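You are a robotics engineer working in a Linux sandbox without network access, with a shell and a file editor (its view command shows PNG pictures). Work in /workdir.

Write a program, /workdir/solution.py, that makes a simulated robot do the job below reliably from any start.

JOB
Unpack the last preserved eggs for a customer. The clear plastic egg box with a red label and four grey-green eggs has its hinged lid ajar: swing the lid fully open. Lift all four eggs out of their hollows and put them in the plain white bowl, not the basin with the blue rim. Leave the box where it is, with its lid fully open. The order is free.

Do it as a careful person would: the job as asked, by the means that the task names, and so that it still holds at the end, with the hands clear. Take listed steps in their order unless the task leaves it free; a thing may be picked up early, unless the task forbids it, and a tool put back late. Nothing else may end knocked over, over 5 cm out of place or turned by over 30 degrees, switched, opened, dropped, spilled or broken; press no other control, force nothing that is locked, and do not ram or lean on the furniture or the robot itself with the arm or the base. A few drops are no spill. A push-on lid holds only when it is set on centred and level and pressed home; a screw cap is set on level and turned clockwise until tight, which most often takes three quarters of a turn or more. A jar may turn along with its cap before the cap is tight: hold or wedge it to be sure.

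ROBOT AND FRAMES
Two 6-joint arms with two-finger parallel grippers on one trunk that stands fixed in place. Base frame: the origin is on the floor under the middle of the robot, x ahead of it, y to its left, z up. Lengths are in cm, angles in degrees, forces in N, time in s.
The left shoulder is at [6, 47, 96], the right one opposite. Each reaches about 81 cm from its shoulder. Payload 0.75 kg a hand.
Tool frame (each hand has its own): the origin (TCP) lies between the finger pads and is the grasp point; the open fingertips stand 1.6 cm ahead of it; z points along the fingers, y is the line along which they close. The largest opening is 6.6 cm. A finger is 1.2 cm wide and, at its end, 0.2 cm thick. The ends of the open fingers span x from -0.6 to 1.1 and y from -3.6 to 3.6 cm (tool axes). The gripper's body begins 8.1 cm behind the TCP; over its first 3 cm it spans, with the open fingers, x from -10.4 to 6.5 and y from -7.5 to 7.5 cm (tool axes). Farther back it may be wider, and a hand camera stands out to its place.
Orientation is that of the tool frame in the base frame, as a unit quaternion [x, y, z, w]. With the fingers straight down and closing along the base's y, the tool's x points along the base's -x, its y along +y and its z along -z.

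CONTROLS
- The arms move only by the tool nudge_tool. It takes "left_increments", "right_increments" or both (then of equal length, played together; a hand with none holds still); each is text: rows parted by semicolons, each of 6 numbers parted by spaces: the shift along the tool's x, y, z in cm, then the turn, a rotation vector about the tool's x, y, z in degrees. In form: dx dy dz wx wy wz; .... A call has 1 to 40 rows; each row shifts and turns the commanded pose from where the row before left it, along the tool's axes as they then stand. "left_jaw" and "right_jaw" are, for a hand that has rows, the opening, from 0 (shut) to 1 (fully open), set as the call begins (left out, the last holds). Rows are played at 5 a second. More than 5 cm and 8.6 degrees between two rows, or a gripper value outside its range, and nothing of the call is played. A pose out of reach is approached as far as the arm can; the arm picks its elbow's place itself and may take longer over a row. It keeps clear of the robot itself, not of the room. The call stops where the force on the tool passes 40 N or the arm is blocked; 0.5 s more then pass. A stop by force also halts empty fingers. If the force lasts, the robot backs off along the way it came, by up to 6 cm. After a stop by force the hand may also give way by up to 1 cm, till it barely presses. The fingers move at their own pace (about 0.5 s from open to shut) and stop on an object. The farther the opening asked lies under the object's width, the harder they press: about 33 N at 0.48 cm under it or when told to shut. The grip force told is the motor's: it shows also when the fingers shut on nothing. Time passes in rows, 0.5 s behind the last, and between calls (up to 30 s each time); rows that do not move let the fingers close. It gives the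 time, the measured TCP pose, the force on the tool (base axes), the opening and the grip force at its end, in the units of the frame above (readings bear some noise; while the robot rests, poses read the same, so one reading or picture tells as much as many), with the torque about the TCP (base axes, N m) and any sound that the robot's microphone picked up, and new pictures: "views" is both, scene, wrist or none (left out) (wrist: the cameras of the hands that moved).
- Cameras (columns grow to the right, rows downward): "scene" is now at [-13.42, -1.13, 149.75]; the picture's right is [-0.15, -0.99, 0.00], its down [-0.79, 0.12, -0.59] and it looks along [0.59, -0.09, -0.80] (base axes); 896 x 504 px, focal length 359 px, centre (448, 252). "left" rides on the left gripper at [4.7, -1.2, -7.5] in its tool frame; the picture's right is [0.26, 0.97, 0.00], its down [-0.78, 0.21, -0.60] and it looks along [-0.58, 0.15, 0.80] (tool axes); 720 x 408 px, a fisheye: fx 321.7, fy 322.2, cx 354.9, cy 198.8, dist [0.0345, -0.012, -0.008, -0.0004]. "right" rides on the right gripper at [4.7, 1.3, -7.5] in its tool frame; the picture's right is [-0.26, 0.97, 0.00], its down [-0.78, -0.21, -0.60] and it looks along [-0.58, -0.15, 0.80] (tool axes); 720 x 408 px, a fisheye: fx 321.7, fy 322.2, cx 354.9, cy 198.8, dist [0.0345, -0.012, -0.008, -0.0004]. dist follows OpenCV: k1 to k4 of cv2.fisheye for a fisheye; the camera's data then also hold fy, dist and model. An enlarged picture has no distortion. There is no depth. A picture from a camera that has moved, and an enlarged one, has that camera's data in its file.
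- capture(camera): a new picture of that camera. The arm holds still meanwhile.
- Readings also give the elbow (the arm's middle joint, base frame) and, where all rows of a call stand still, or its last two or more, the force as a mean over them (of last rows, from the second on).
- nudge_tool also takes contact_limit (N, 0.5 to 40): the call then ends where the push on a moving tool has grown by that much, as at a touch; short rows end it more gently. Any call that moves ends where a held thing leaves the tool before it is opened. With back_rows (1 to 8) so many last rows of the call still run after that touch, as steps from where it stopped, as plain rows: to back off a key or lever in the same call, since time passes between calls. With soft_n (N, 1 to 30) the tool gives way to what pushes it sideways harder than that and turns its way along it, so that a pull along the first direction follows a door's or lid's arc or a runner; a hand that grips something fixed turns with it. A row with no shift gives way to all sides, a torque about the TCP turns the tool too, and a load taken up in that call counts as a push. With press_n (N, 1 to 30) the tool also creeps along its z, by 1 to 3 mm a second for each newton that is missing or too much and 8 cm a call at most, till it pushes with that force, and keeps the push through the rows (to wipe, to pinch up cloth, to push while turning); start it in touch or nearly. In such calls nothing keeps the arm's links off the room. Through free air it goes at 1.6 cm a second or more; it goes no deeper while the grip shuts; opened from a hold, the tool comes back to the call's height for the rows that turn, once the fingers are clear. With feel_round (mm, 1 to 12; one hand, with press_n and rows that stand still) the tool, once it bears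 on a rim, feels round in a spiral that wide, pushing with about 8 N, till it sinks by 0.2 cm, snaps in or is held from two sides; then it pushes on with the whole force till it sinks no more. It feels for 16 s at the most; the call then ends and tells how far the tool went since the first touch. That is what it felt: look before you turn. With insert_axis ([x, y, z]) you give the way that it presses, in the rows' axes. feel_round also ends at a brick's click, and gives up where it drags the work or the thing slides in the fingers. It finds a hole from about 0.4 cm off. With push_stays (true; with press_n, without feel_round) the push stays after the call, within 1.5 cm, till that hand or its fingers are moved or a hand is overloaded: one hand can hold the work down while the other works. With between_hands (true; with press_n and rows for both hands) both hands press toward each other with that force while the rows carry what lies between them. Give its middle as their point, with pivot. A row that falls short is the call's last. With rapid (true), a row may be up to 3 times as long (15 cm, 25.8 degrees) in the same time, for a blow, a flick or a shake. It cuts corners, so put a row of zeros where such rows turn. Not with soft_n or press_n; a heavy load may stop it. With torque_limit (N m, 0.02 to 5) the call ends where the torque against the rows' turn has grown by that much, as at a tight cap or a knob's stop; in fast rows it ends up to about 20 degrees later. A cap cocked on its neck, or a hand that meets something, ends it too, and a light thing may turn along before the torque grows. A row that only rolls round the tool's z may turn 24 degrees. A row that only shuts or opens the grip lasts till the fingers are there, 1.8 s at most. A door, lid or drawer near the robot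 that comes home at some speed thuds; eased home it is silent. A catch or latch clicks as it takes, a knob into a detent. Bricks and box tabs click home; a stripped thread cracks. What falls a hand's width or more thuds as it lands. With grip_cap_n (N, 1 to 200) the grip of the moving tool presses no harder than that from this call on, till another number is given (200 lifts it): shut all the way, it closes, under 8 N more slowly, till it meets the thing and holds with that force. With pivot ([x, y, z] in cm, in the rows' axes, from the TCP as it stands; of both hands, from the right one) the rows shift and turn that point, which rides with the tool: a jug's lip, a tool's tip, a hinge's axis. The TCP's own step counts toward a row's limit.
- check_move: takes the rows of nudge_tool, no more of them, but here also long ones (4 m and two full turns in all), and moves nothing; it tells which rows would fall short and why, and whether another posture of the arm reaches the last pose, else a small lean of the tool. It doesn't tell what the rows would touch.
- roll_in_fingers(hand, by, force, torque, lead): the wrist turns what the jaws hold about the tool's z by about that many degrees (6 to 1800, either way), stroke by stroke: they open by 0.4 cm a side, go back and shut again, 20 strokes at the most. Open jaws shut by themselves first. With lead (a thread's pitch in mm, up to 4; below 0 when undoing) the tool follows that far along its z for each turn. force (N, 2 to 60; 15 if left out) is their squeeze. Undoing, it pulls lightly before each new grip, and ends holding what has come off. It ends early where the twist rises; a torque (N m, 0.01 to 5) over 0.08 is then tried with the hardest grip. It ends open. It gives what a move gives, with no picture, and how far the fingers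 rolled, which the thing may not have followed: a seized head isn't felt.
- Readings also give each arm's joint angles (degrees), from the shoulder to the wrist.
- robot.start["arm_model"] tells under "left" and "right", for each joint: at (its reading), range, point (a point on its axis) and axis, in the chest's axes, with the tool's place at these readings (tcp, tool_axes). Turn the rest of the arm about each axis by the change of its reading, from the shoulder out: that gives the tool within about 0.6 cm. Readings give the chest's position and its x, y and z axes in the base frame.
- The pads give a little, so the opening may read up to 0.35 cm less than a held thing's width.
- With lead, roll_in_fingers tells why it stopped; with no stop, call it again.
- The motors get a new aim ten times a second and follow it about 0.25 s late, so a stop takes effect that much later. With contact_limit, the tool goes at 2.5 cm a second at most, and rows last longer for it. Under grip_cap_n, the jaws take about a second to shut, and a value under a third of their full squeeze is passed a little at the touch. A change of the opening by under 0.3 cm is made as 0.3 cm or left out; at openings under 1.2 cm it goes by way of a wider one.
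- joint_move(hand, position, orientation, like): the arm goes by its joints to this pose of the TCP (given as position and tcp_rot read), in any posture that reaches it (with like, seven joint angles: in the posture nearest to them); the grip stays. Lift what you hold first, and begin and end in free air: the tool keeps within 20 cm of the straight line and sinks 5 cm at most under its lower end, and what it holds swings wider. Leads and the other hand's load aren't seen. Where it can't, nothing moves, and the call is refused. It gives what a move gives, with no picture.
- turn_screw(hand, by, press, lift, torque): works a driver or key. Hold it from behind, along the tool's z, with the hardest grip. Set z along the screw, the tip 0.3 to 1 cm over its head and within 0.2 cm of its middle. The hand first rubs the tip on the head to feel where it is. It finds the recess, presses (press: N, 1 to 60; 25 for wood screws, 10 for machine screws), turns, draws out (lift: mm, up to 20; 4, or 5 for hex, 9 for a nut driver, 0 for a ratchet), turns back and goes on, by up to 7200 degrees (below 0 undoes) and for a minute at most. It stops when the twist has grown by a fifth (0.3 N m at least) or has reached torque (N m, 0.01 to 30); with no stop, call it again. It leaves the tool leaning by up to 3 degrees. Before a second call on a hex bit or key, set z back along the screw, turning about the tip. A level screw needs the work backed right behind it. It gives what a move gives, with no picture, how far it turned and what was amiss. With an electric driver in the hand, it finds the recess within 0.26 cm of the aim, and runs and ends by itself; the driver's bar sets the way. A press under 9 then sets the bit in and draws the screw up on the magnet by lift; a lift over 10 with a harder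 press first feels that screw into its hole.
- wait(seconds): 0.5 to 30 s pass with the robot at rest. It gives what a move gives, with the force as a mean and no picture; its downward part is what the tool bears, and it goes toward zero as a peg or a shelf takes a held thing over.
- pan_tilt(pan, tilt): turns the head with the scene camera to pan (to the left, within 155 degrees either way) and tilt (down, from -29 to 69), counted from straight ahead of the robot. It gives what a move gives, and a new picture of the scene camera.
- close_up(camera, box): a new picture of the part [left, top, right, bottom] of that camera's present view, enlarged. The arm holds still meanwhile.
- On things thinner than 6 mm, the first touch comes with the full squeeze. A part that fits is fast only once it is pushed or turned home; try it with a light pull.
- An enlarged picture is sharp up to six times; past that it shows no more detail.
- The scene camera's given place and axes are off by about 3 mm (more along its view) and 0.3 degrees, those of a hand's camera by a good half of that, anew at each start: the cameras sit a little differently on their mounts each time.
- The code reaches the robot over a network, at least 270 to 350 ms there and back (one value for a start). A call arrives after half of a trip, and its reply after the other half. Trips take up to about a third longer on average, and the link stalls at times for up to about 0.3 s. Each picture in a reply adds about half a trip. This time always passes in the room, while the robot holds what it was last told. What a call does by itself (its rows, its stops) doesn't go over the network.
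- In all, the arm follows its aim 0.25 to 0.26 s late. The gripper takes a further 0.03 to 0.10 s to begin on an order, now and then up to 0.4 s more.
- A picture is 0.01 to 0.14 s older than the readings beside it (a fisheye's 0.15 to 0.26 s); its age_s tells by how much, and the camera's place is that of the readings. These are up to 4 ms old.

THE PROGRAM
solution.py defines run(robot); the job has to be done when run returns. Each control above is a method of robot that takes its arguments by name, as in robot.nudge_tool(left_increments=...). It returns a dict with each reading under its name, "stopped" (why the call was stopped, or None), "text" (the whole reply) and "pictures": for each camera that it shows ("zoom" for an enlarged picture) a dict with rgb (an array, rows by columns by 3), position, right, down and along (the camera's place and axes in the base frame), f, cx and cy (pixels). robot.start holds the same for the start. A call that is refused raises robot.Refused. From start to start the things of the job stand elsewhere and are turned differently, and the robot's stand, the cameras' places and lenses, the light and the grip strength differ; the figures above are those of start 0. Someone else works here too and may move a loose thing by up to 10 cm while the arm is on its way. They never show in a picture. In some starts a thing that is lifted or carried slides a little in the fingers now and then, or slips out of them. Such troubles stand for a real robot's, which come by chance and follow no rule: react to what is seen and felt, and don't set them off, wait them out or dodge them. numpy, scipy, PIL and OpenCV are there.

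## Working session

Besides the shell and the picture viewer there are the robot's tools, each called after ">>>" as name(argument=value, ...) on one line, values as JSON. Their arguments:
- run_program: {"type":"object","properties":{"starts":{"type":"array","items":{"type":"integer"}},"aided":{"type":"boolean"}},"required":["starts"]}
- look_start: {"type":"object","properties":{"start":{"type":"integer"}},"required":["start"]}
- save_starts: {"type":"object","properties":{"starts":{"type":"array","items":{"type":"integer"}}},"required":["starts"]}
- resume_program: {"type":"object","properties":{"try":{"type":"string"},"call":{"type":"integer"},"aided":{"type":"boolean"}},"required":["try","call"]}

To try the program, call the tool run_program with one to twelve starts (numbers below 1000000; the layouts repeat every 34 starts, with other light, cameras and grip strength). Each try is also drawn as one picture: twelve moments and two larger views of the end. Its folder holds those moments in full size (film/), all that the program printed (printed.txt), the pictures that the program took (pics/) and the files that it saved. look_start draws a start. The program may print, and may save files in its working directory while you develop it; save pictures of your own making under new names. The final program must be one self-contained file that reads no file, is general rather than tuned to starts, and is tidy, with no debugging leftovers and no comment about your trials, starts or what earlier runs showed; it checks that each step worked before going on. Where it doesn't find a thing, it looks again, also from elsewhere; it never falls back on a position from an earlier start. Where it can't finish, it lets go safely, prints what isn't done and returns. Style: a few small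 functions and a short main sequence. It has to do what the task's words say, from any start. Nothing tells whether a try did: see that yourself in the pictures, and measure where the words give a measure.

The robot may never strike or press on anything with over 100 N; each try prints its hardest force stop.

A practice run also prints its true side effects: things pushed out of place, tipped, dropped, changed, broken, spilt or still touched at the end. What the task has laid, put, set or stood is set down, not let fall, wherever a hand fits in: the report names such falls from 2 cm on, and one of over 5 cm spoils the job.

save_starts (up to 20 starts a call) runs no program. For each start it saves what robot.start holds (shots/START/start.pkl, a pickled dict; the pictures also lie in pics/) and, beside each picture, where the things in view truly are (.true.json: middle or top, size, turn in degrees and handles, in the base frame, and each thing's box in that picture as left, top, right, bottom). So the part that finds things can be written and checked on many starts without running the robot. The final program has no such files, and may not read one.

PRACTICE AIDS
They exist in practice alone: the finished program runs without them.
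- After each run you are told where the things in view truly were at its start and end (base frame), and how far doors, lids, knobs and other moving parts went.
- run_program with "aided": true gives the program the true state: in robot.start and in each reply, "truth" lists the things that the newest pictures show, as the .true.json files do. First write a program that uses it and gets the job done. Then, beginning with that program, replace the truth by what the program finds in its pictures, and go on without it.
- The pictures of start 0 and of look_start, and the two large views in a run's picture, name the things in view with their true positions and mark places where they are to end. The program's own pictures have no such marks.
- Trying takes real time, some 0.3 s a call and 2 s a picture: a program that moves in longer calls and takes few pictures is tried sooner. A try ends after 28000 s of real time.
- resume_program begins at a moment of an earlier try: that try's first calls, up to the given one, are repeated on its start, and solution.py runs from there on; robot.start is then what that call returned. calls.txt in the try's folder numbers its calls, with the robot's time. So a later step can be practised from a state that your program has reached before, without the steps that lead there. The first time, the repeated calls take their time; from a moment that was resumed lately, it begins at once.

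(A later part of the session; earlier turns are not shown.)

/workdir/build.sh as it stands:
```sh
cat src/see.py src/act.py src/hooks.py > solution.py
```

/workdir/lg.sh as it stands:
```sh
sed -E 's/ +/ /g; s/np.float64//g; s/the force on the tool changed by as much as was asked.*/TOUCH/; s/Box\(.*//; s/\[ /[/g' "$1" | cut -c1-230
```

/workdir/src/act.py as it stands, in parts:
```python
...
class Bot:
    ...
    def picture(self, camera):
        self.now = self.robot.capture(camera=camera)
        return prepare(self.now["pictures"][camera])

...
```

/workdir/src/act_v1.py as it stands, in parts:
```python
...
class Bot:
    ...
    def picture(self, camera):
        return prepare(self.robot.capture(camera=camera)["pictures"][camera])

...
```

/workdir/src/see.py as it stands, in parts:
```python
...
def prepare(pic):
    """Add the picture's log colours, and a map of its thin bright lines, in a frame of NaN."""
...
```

>>> run_program(starts=[5,1], aided=true)

```text
start 5: the program crashed; ended at 46 s after 18 calls; force stops 0; side effects: none; picture: runs/012_start5/film.png
truly, at the start (base frame, cm): large egg box lid middle [49.8, 11.9, 92.2], turned to 23.6 degrees (shut 0.0, open 170.0); large preserved egg middle [45.6, 11.9, 87.5], turned -91.0 degrees; noodle bowl middle [54.7, -17.0, 89.2], turned 21.0 degrees; large preserved egg middle [45.7, 6.5, 87.5], turned 90.0 degrees; large preserved egg middle [45.7, 1.1, 87.5], turned -90.0 degrees; large preserved egg middle [51.4, 6.5, 87.5], turned 90.0 degrees; sweet rice cracker pack middle [48.6, 33.1, 89.2], turned -88.0 degrees; large egg box middle [48.5, 11.9, 86.4], turned -90.0 degrees; sweet rice cracker pack middle [48.4, 33.3, 86.7], turned -92.0 degrees; white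 tray middle [51.6, 38.5, 88.7], turned -89.0 degrees; sweet rice cracker pack middle [57.4, 33.6, 88.4], turned -86.0 degrees; sweet rice cracker pack middle [58.4, 33.6, 86.2], turned -89.0 degrees; bottle cap middle [71.5, 32.4, 105.3], turned -78.0 degrees
truly, at the end (base frame, cm): large egg box lid middle [61.4, 12.0, 86.9], turned to 170.0 degrees (shut 0.0, open 170.0); large preserved egg middle [45.4, 11.8, 87.5], turned -90.0 degrees; noodle bowl middle [54.7, -17.0, 89.2], turned 21.0 degrees; large preserved egg middle [45.6, 6.4, 87.5], turned 91.0 degrees; large preserved egg middle [45.6, 1.0, 87.5], turned -89.0 degrees; large preserved egg middle [51.3, 6.5, 87.5], turned 91.0 degrees; large egg box middle [48.3, 11.8, 86.4], turned -89.0 degrees; two key middle [69.6, 9.1, 89.6], slid to -0.0 (shut 0.0, open 0.2); three key middle [69.6, 6.7, 89.6], slid to -0.0 (shut 0.0, open 0.2); one key middle [69.6, 11.4, 89.6], slid to -0.0 (shut 0.0, open 0.2); add key middle [69.6, 4.4, 89.6], slid to -0.0 (shut 0.0, open 0.2); reset key middle [69.6, 2.0, 89.6], slid to -0.0 (shut 0.0, open 0.2); five key middle [71.6, 9.1, 90.4], slid to -0.0 (shut 0.0, open 0.2); six key middle [71.6, 6.7, 90.4], slid to -0.0 (shut 0.0, open 0.2); four key middle [71.6, 11.4, 90.4], slid to -0.0 (shut 0.0, open 0.2); clear key middle [71.6, 4.4, 90.4], slid to -0.0 (shut 0.0, open 0.2)
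truly, parts that move: large egg box lid turns from 0 (shut) to 170 (open) degrees: 23.6 at the start, 23.6 to 170 on the way, 170 at the end; one key slides from 0 (shut) to 2 (open) mm: -0 at the start, -0 to -0 on the way, -0 at the end; two key slides from 0 (shut) to 2 (open) mm: -0 at the start, -0 to -0 on the way, -0 at the end; cash drawer slides from 0 (shut) to 330 (open) mm: 0 at the start, 0 to 0 on the way, 0 at the end; three key slides from 0 (shut) to 2 (open) mm: -0 at the start, -0 to -0 on the way, -0 at the end; four key slides from 0 (shut) to 2 (open) mm: -0 at the start, -0 to -0 on the way, -0 at the end; five key slides from 0 (shut) to 2 (open) mm: -0 at the start, -0 to -0 on the way, -0 at the end; seven key slides from 0 (shut) to 2 (open) mm: -0 at the start, -0 to -0 on the way, -0 at the end
Traceback (most recent call last):
  File "solution.py", line 683, in run
    try: _run(_Spy(robot))
         ~~~~^^^^^^^^^^^^^
  File "solution.py", line 604, in run
    pick(bot, next_egg(eggs, box) if eggs else stray_egg(bot, bowl), box, bowl)
    ~~~~^^^^^^^^^^^^^^^^^^^^^^^^^^^^^^^^^^^^^^^^^^^^^^^^^^^^^^^^^^^^^^^^^^^^^^^
  File "solution.py", line 657, in g
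    r=f(*a,**kw)
  File "solution.py", line 445, in pick
    close_on(bot, hand, egg, 0.7, 5.1 if in_hollow else FULL_OPENING)
    ~~~~~~~~^^^^^^^^^^^^^^^^^^^^^^^^^^^^^^^^^^^^^^^^^^^^^^^^^^^^^^^^^
  File "solution.py", line 407, in close_on
    egg, seen = sight_egg(bot, hand, egg, 3.5)
                ~~~~~~~~~^^^^^^^^^^^^^^^^^^^^^
  File "solution.py", line 657, in g
    r=f(*a,**kw)
  File "solution.py", line 392, in sight_egg
    place, axes = bot.pose(hand)
                  ~~~~~~~~^^^^^^
  File "solution.py", line 280, in pose
    return np.array(self.now[f"{hand}_position"]), Rotation.from_quat(self.now[f"{hand}_tcp_rot"]).as_matrix()
                    ~~~~~~~~^^^^^^^^^^^^^^^^^^^^
KeyError: 'left_position'

start 1: the program crashed; ended at 42 s after 18 calls; force stops 0; side effects: none; picture: runs/012_start1/film.png
truly, at the start (base frame, cm): large egg box lid middle [44.8, 21.9, 92.2], turned to 23.6 degrees (shut 0.0, open 170.0); large preserved egg middle [40.6, 21.9, 87.5], turned -91.0 degrees; noodle bowl middle [44.2, -10.7, 89.2], turned 41.0 degrees; large preserved egg middle [40.7, 16.5, 87.5], turned 90.0 degrees; large preserved egg middle [40.7, 11.1, 87.5], turned -90.0 degrees; large preserved egg middle [46.4, 16.5, 87.5], turned 90.0 degrees; large egg box middle [43.5, 21.9, 86.4], turned -90.0 degrees; sweet rice cracker pack middle [43.6, 43.1, 89.2], turned -88.0 degrees; sweet rice cracker pack middle [43.4, 43.3, 86.7], turned -92.0 degrees; sweet rice cracker pack middle [52.4, 43.6, 88.4], turned -86.0 degrees; white tray middle [46.6, 48.5, 88.7], turned -89.0 degrees; sweet rice cracker pack middle [53.4, 43.6, 86.2], turned -89.0 degrees; one key middle [64.6, 21.4, 89.6], slid to -0.0 (shut 0.0, open 0.2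); two key middle [64.6, 19.1, 89.6], slid to -0.0 (shut 0.0, open 0.2); three key middle [64.6, 16.7, 89.6], slid to -0.0 (shut 0.0, open 0.2); add key middle [64.6, 14.4, 89.6], slid to -0.0 (shut 0.0, open 0.2)
truly, at the end (base frame, cm): large egg box lid middle [56.5, 21.9, 86.9], turned to 170.0 degrees (shut 0.0, open 170.0); large preserved egg middle [40.4, 21.8, 87.5], turned -90.0 degrees; noodle bowl middle [44.2, -10.7, 89.2], turned 41.0 degrees; large preserved egg middle [40.6, 16.4, 87.5], turned 91.0 degrees; large preserved egg middle [40.6, 11.0, 87.5], turned -89.0 degrees; large preserved egg middle [46.3, 16.4, 87.5], turned 90.0 degrees; large egg box middle [43.4, 21.8, 86.4], turned -89.0 degrees; two key middle [64.6, 19.1, 89.6], slid to -0.0 (shut 0.0, open 0.2); three key middle [64.6, 16.7, 89.6], slid to -0.0 (shut 0.0, open 0.2); one key middle [64.6, 21.4, 89.6], slid to -0.0 (shut 0.0, open 0.2); add key middle [64.6, 14.4, 89.6], slid to -0.0 (shut 0.0, open 0.2); reset key middle [64.6, 12.0, 89.6], slid to -0.0 (shut 0.0, open 0.2); five key middle [66.6, 19.1, 90.4], slid to -0.0 (shut 0.0, open 0.2); six key middle [66.6, 16.7, 90.4], slid to -0.0 (shut 0.0, open 0.2); four key middle [66.6, 21.4, 90.4], slid to -0.0 (shut 0.0, open 0.2); clear key middle [66.6, 14.4, 90.4], slid to -0.0 (shut 0.0, open 0.2)
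truly, parts that move: large egg box lid turns from 0 (shut) to 170 (open) degrees: 23.6 at the start, 23.6 to 170 on the way, 170 at the end; one key slides from 0 (shut) to 2 (open) mm: -0 at the start, -0 to -0 on the way, -0 at the end; two key slides from 0 (shut) to 2 (open) mm: -0 at the start, -0 to -0 on the way, -0 at the end; three key slides from 0 (shut) to 2 (open) mm: -0 at the start, -0 to -0 on the way, -0 at the end; add key slides from 0 (shut) to 2 (open) mm: -0 at the start, -0 to -0 on the way, -0 at the end; cash drawer slides from 0 (shut) to 330 (open) mm: 0 at the start, 0 to 0 on the way, 0 at the end; four key slides from 0 (shut) to 2 (open) mm: -0 at the start, -0 to -0 on the way, -0 at the end; five key slides from 0 (shut) to 2 (open) mm: -0 at the start, -0 to -0 on the way, -0 at the end
Traceback (most recent call last):
  File "solution.py", line 683, in run
    try: _run(_Spy(robot))
         ~~~~^^^^^^^^^^^^^
  File "solution.py", line 604, in run
    pick(bot, next_egg(eggs, box) if eggs else stray_egg(bot, bowl), box, bowl)
    ~~~~^^^^^^^^^^^^^^^^^^^^^^^^^^^^^^^^^^^^^^^^^^^^^^^^^^^^^^^^^^^^^^^^^^^^^^^
  File "solution.py", line 657, in g
    r=f(*a,**kw)
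  File "solution.py", line 445, in pick
    close_on(bot, hand, egg, 0.7, 5.1 if in_hollow else FULL_OPENING)
    ~~~~~~~~^^^^^^^^^^^^^^^^^^^^^^^^^^^^^^^^^^^^^^^^^^^^^^^^^^^^^^^^^
  File "solution.py", line 407, in close_on
    egg, seen = sight_egg(bot, hand, egg, 3.5)
                ~~~~~~~~~^^^^^^^^^^^^^^^^^^^^^
  File "solution.py", line 657, in g
    r=f(*a,**kw)
  File "solution.py", line 392, in sight_egg
    place, axes = bot.pose(hand)
                  ~~~~~~~~^^^^^^
  File "solution.py", line 280, in pose
    return np.array(self.now[f"{hand}_position"]), Rotation.from_quat(self.now[f"{hand}_tcp_rot"]).as_matrix()
                    ~~~~~~~~^^^^^^^^^^^^^^^^^^^^
KeyError: 'left_position'
```

```bash
cd /workdir && python - <<'EOF'
s=open('src/act.py').read()
s=s.replace('''        self.now = self.robot.capture(camera=camera)
        return prepare(self.now["pictures"][camera])''','''        return prepare(self.robot.capture(camera=camera)["pictures"][camera])''')
open('src/act.py','w').write(s)
EOF
bash build.sh; bash lg.sh runs/012_start5/log.txt
```

```text
 #1 3s l [26.25 44.99 113.86] F [12 -2 11] w 6.61 0.1 
 #2 6s r [27.19 -43.21 111.94] F [11 2 7] w 6.61 0.1 
 TRUTH lid [(23.6, [54.9, 11.9])] box [] bowl [([54.7, -17.0, 89.2], 0)] eggs [[45.6, 11.9, 87.5], [45.7, 6.5, 87.5], [45.7, 1.1, 87.5], [51.4, 6.5, 87.5]]
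 bowl #3 [54.04 -16.71 93.5 ] 0.99
 TRUTH lid [(23.6, [54.9, 11.9])] box [] bowl [([54.7, -17.0, 89.2], 0)] eggs [[45.6, 11.9, 87.5], [45.7, 6.5, 87.5], [45.7, 1.1, 87.5], [51.4, 6.5, 87.5]]
 box #4 [54.37 11.93 0.73 24.06] 0.45
 box #4 [54.44 13.4 0.7 176.2 ] 0.40
 box #5 [54.31 11.89 0.09 23.75] 0.65
 egg #5 [45.32 11.77 87.4 ] 0.94
 egg #5 [45.41 1.04 87.4 ] 0.87
 egg #5 [45.1 6.42 87.4 ] 0.82
 egg #5 [49.18 6.55 87.4 ] 0.32
open_lid 
 #6 16s l [35.62 18.05 90.96] F [-8 12 4] w 0.0 20.2 
 TRUTH lid [(23.6, [54.9, 11.9])] box [([48.5, 11.9, 86.4], -90.0, 0)] bowl [([54.7, -17.0, 89.2], 0)] eggs [[45.6, 11.9, 87.5], [45.7, 6.5, 87.5], [45.7, 1.1, 87.5], [51.4, 6.5, 87.5]]
 box #7 [54.27 12.07 1.05 23.75] 0.42
 box #7 [54.28 12.09 1.06 24.61] 0.42
 #9 21s l [42.52 18.09 90.85] F [-9 12 4] w 0.0 18.9 
 TRUTH lid [(23.6, [54.9, 11.9])] box [([48.5, 11.9, 86.4], -90.0, 0)] bowl [([54.7, -17.0, 89.2], 0)] eggs [[45.6, 11.9, 87.5], [45.7, 6.5, 87.5], [45.7, 1.1, 87.5], [51.4, 6.5, 87.5]]
 #11 28s l [61.41 17.66 88.36] F [-10 5 5] w 0.0 19.2 
 #12 30s l [51.02 17.89 101.04] F [0 0 -10] w 0.0 19.6 
 #13 34s l [26.48 44.99 113.82] F [12 -2 9] w 0.0 19.0 
 TRUTH lid [(170.0, [54.7, 11.9])] box [] bowl [([54.7, -17.0, 89.2], 0)] eggs [[45.4, 11.8, 87.5], [45.6, 6.4, 87.5], [45.6, 1.0, 87.5], [51.3, 6.5, 87.5]]
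 bowl #14 [54.02 -16.7 93.5 ] 0.99
 TRUTH lid [(170.0, [54.7, 11.9])] box [] bowl [([54.7, -17.0, 89.2], 0)] eggs [[45.4, 11.8, 87.5], [45.6, 6.4, 87.5], [45.6, 1.0, 87.5], [51.3, 6.5, 87.5]]
 box #15 [54.17 11.61 -0.32 21.59] 0.42
 box #15 [54.28 11.77 0.22 175.87] 0.48
 box #16 [54.09 11.89 0.6 172.07] 0.61
 egg #16 [45.12 11.7 87.4 ] 0.97
 egg #16 [45.37 1.04 87.4 ] 0.90
 egg #16 [45.02 6.32 87.4 ] 0.84
 egg #16 [50.61 6.42 87.4 ] 0.80
pick [50.61 6.42 87.4 ] 
 grasp left z [0.16 -0.19 -0.97] x [-0.99 -0.02 -0.15]
 #17 45s l [48.49 8.18 96.25] F [4 -4 8] w 6.55 0.0 
 egg #18 [50.72 5.33 88.01] 0.90
```

>>> run_program(starts=[5,1], aided=true)

```text
start 5: the program ran to its end; ended at 381 s after 201 calls; force stops 0; side effects: none; picture: runs/013_start5/film.png
truly, at the start (base frame, cm): large egg box lid middle [49.8, 11.9, 92.2], turned to 23.6 degrees (shut 0.0, open 170.0); large preserved egg middle [45.6, 11.9, 87.5], turned -91.0 degrees; noodle bowl middle [54.7, -17.0, 89.2], turned 21.0 degrees; large preserved egg middle [45.7, 6.5, 87.5], turned 90.0 degrees; large preserved egg middle [45.7, 1.1, 87.5], turned -90.0 degrees; large preserved egg middle [51.4, 6.5, 87.5], turned 90.0 degrees; sweet rice cracker pack middle [48.6, 33.1, 89.2], turned -88.0 degrees; large egg box middle [48.5, 11.9, 86.4], turned -90.0 degrees; sweet rice cracker pack middle [48.4, 33.3, 86.7], turned -92.0 degrees; white tray middle [51.6, 38.5, 88.7], turned -89.0 degrees; sweet rice cracker pack middle [57.4, 33.6, 88.4], turned -86.0 degrees; sweet rice cracker pack middle [58.4, 33.6, 86.2], turned -89.0 degrees; bottle cap middle [71.5, 32.4, 105.3], turned -78.0 degrees
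truly, at the end (base frame, cm): large egg box lid middle [60.0, 13.4, 86.4], turned to 170.0 degrees (shut 0.0, open 170.0); large preserved egg middle [57.2, -17.0, 89.0], turned 180.0 degrees; noodle bowl middle [54.7, -17.0, 89.2], turned 21.0 degrees; large preserved egg middle [54.7, -13.4, 90.3], turned -81.0 degrees; large preserved egg middle [54.9, -20.9, 90.4], turned -91.0 degrees; large preserved egg middle [52.7, -17.1, 88.4], turned 1.0 degrees; milk biscuit roll middle [47.6, 62.1, 92.5], turned -90.0 degrees; sweet rice cracker pack middle [48.6, 33.1, 89.2], turned -87.0 degrees; milk biscuit roll middle [47.8, 58.7, 87.9], turned -90.0 degrees; white tray middle [51.6, 38.5, 88.7], turned -89.0 degrees; sweet rice cracker pack middle [48.4, 33.4, 86.7], turned -91.0 degrees; sweet rice cracker pack middle [46.9, 69.8, 95.1], turned -168.0 degrees; egg cake pack middle [46.2, 69.6, 92.3], turned -88.0 degrees; milk biscuit roll middle [47.2, 65.5, 87.9], turned -90.0 degrees; sweet rice cracker pack middle [57.4, 33.6, 88.4], turned -86.0 degrees; milk biscuit roll middle [47.2, 73.2, 87.9], turned -89.0 degrees
truly, parts that move: large egg box lid turns from 0 (shut) to 170 (open) degrees: 23.6 at the start, 23.6 to 170 on the way, 170 at the end; one key slides from 0 (shut) to 2 (open) mm: -0 at the start, -0 to -0 on the way, -0 at the end; two key slides from 0 (shut) to 2 (open) mm: -0 at the start, -0 to -0 on the way, -0 at the end; cash drawer slides from 0 (shut) to 330 (open) mm: 0 at the start, 0 to 0 on the way, 0 at the end; three key slides from 0 (shut) to 2 (open) mm: -0 at the start, -0 to -0 on the way, -0 at the end; four key slides from 0 (shut) to 2 (open) mm: -0 at the start, -0 to -0 on the way, -0 at the end; five key slides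 from 0 (shut) to 2 (open) mm: -0 at the start, -0 to -0 on the way, -0 at the end; seven key slides from 0 (shut) to 2 (open) mm: -0 at the start, -0 to -0 on the way, -0 at the end

start 1: the program ran to its end; ended at 391 s after 201 calls; force stops 0; side effects: none; picture: runs/013_start1/film.png
truly, at the start (base frame, cm): large egg box lid middle [44.8, 21.9, 92.2], turned to 23.6 degrees (shut 0.0, open 170.0); large preserved egg middle [40.6, 21.9, 87.5], turned -91.0 degrees; noodle bowl middle [44.2, -10.7, 89.2], turned 41.0 degrees; large preserved egg middle [40.7, 16.5, 87.5], turned 90.0 degrees; large preserved egg middle [40.7, 11.1, 87.5], turned -90.0 degrees; large preserved egg middle [46.4, 16.5, 87.5], turned 90.0 degrees; large egg box middle [43.5, 21.9, 86.4], turned -90.0 degrees; sweet rice cracker pack middle [43.6, 43.1, 89.2], turned -88.0 degrees; sweet rice cracker pack middle [43.4, 43.3, 86.7], turned -92.0 degrees; sweet rice cracker pack middle [52.4, 43.6, 88.4], turned -86.0 degrees; white tray middle [46.6, 48.5, 88.7], turned -89.0 degrees; sweet rice cracker pack middle [53.4, 43.6, 86.2], turned -89.0 degrees; one key middle [64.6, 21.4, 89.6], slid to -0.0 (shut 0.0, open 0.2); two key middle [64.6, 19.1, 89.6], slid to -0.0 (shut 0.0, open 0.2); three key middle [64.6, 16.7, 89.6], slid to -0.0 (shut 0.0, open 0.2); add key middle [64.6, 14.4, 89.6], slid to -0.0 (shut 0.0, open 0.2)
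truly, at the end (base frame, cm): large egg box lid middle [56.2, 22.8, 86.4], turned to 170.0 degrees (shut 0.0, open 170.0); large preserved egg middle [41.5, -11.0, 89.0], turned -172.0 degrees; noodle bowl middle [44.2, -10.7, 89.2], turned 41.0 degrees; large preserved egg middle [44.1, -7.2, 90.2], turned -95.0 degrees; large preserved egg middle [44.2, -14.6, 90.4], turned -62.0 degrees; large preserved egg middle [46.1, -11.0, 88.2], turned 67.0 degrees; sweet rice cracker pack middle [43.6, 43.1, 89.2], turned -88.0 degrees; sweet rice cracker pack middle [43.4, 43.3, 86.7], turned -92.0 degrees; white tray middle [46.6, 48.5, 88.7], turned -89.0 degrees; sweet rice cracker pack middle [52.4, 43.6, 88.4], turned -86.0 degrees; milk biscuit roll middle [42.6, 72.1, 92.5], turned -90.0 degrees; milk biscuit roll middle [42.8, 68.7, 87.9], turned -90.0 degrees; sweet rice cracker pack middle [53.4, 43.6, 86.2], turned -89.0 degrees; large egg box middle [43.1, 22.9, 86.8], turned -91.0 degrees; bottle cap middle [66.3, 49.1, 105.3], turned -112.0 degrees; bottle cap middle [66.5, 42.4, 105.3], turned -78.0 degrees
truly, parts that move: large egg box lid turns from 0 (shut) to 170 (open) degrees: 23.6 at the start, 23.6 to 170 on the way, 170 at the end; one key slides from 0 (shut) to 2 (open) mm: -0 at the start, -0 to -0 on the way, -0 at the end; two key slides from 0 (shut) to 2 (open) mm: -0 at the start, -0 to -0 on the way, -0 at the end; three key slides from 0 (shut) to 2 (open) mm: -0 at the start, -0 to -0 on the way, -0 at the end; add key slides from 0 (shut) to 2 (open) mm: -0 at the start, -0 to -0 on the way, -0 at the end; cash drawer slides from 0 (shut) to 330 (open) mm: 0 at the start, 0 to 0 on the way, 0 at the end; four key slides from 0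 (shut) to 2 (open) mm: -0 at the start, -0 to -0 on the way, -0 at the end; five key slides from 0 (shut) to 2 (open) mm: -0 at the start, -0 to -0 on the way, -0 at the end
```

```bash
cd /workdir && bash lg.sh runs/013_start5/log.txt | cut -c1-170 | sed -n 30,135p; cat runs/013_start5/printed.txt runs/013_start1/printed.txt
```

```text
 egg #16 [45.38 1.05 87.4 ] 0.90
 egg #16 [45.07 6.38 87.4 ] 0.83
 egg #16 [50.69 6.43 87.4 ] 0.80
pick [50.69 6.43 87.4 ] 
 grasp left z [0.15 -0.19 -0.97] x [-0.99 -0.01 -0.15]
 #17 44s l [48.54 8.21 96.12] F [4 -4 8] w 6.55 0.0 
 egg #18 [50.79 5.31 87.96] 0.90
 in tool [-0.88 -1.19 8.83]
 #19 47s l [50.03 6.34 92. ] F [-23 21 -4] w 5.06 0.0 
 egg #20 [50.62 5.67 88.05] 0.95
 in tool [0.01 0.11 4.05]
 #21 49s l [50.35 6.01 90.66] F [-21 19 -1] w 5.06 0.0 
 egg #22 [50.72 5.8 87.88] 0.95
 in tool [0.04 0.32 2.79]
 #23 51s l [50.87 6. 89.46] F [-17 14 0] w 5.06 0.0 
 egg #24 [50.68 5.88 87.93] 0.96
 in tool [0.41 0.17 1.48]
 #25 53s l [51.11 5.84 89.28] F [5 -4 7] w 5.06 0.1 
 egg #26 [50.74 5.81 87.89] 0.97
 in tool [0.58 0.23 1.29]
 #27 56s l [51.06 5.74 88.46] F [23 -22 12] w 4.99 0.0 
 egg #28 [50.72 5.86 87.94] 0.95
 in tool [0.42 0.21 0.42]
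 #29 59s l [51.03 5.85 88.38] F [0 -3 4] w 4.41 10.0 
 #30 61s l [50.34 6.53 92.11] F [8 -7 -6] w 4.39 9.2 
 egg #31 [49.97 6.41 91.73] 0.94
 seat left [0.41 -0.06 0.35]
hand_over 
 #32 67s l [49.06 2.07 99.42] F [-23 14 -4] w 4.39 9.1 
 #33 71s r [48.86 -5.72 104.07] F [-18 -12 -5] w 6.61 0.0 
 egg #34 [48.68 1.86 97.84] 0.59
 in tool [0.11 -0.75 9.78]
 #35 74s r [48.99 -1.72 100.41] F [-19 -14 -2] w 6.61 0.1 
 egg #36 [48.5 1.76 97.99] 0.74
 in tool [0.46 0.03 4.24]
 #37 76s r [48.86 -0.39 99.46] F [-18 -14 -1] w 6.61 0.0 
 egg #38 [48.48 1.64 98.08] 0.92
 in tool [0.36 0.04 2.46]
 #39 78s r [48.85 0.55 98.92] F [-20 -16 -2] w 6.61 0.0 
 egg #40 [48.49 1.63 98.08] 0.88
 in tool [0.35 -0.07 1.37]
 #41 80s r [48.73 1.26 98.32] F [-19 -15 -2] w 6.61 0.1 
 egg #42 [48.42 1.6 98.14] 0.85
 in tool [0.31 0.05 0.38]
 #43 84s r [48.84 1.25 98.17] F [-19 -15 1] w 4.59 8.6 
 #44 85s l [49.28 2.09 99.47] F [-11 6 0] w 6.61 0.0 
 #45 88s l [49.61 10.02 103.41] F [24 -12 0] w 6.61 0.1 
 egg #46 [48.55 1.81 98.13] 0.94
 seat right [0.32 0.19 0.43]
 #47 92s l [26.21 44.98 113.3 ] F [3 -2 -9] w 6.61 0.1 
lay_in_bowl [54.03 -16.7 93.5 ]
 #48 95s r [49.02 -16.57 101.4 ] F [1 0 -9] w 4.45 9.1 
 bowl #49 [54.67 -16.56 94.45] 0.49
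 spot [-1.75 0. -5.35]
 #50 98s r [51.87 -17.63 99.96] F [-24 -15 -9] w 4.45 9.6 
 egg #51 [51.76 -17.49 99.53] 0.80
 seat right [0.13 0.12 0.43]
 bowl #51 [54.91 -16.57 94.14] 0.41
 #52 101s r [53.55 -16.58 92.57] F [2 0 4] w 4.45 10.0 
 #53 103s r [53.28 -16.68 90.87] F [11 7 5] w 4.45 9.7 
 #54 105s r [53.28 -16.65 90.08] F [10 6 5] w 4.45 8.9 
 #55 107s r [53.18 -16.71 89.47] F [2 2 2] w 4.45 9.5 
 #56 108s r [53.18 -16.72 89.46] F [-11 -7 -1] w 5.65 0.1 
 #57 111s r [51.87 -17.47 98.39] F [-1 0 -9] w 5.65 0.0 
 -> lay_in_bowl [54.91 -16.57 94.14]
eggs_in_bowl [54.91 -16.57 94.14]
 #58 113s r [50.3 -16.61 102.72] F [25 17 9] w 5.65 0.1 
 bowl #59 [54.78 -16.6 94.33] 0.50
 laid #59 [[-2.1, 0.0, -5.2]] [1.21 0. ]
 #60 117s r [27.38 -43.09 111.9 ] F [9 3 6] w 5.65 0.1 
 TRUTH lid [(170.0, [54.7, 12.4])] box [] bowl [([54.7, -17.0, 89.2], 0)] eggs [[45.4, 12.5, 87.5], [45.4, 7.0, 87.5], [45.4, 1.6, 87.5], [52.7, -17.0, 88.4]]
 bowl #61 [54.02 -16.7 93.5 ] 0.96
 TRUTH lid [(170.0, [54.7, 12.4])] box [] bowl [([54.7, -17.0, 89.2], 0)] eggs [[45.4, 12.5, 87.5], [45.4, 7.0, 87.5], [45.4, 1.6, 87.5], [52.7, -17.0, 88.4]]
 box #62 [54.16 12.12 -0.69 21.68] 0.41
 box #62 [54.22 12.23 0.38 175.23] 0.47
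 box #63 [54.01 12.05 -0.16 171.33] 0.59
 egg #63 [45.13 12.37 87.4 ] 0.96
 egg #63 [44.89 6.95 87.4 ] 0.96
 egg #63 [45.18 1.6 87.4 ] 0.89
 egg #63 [55.36 27.71 87.4 ] 0.14
pick [45.13 12.37 87.4 ] 
 grasp left z [0.1 -0.18 -0.98] x [-0.99 -0.01 -0.1 ]
 #64 127s l [43.31 14.06 96.36] F [4 -2 8] w 6.61 0.1 
 egg #65 [44.99 11.22 87.94] 0.92
 in tool [-0.72 -1.21 8.94]
 #66 130s l [44.42 12.35 91.92] F [-16 13 -2] w 5.09 0.1 
 egg #67 [44.9 11.62 87.94] 0.98
 in tool [-0.09 -0.01 4.08]
 #68 132s l [44.87 11.93 90.52] F [-15 13 0] w 5.09 0.0 
 egg #69 [44.92 11.73 87.82] 0.98
 in tool [0.2 0.28 2.69]
 #70 134s l [45.34 11.85 89.83] F [-4 2 4] w 5.09 0.2 
 egg #71 [44.94 11.79 87.8 ] 0.96
 in tool [0.61 0.31 1.96]
 #72 136s l [45.34 11.86 88.74] F [3 -4 8] w 5.09 0.1 
 egg #73 [45.02 11.77 87.75] 0.97
 in tool [0.42 0.1 0.95]
 #74 139s l [45.4 11.92 88.56] F [-5 3 3] w 4.45 9.8 
 #75 142s l [45.04 12.21 92.74] F [2 0 -10] w 4.43 9.8 
 egg #76 [44.59 12.06 92.09] 0.98
 seat left [0.5 -0.05 0.63]
hand_over 
 #77 147s l [48.84 2.22 99.66] F [-21 14 -3] w 4.43 9.9 
 #78 152s r [48.79 -5.73 104.23] F [-18 -12 -4] w 6.61 0.0 
 egg #79 [48.39 1.81 97.88] 0.62
 in tool [0.37 -0.89 9.82]
```

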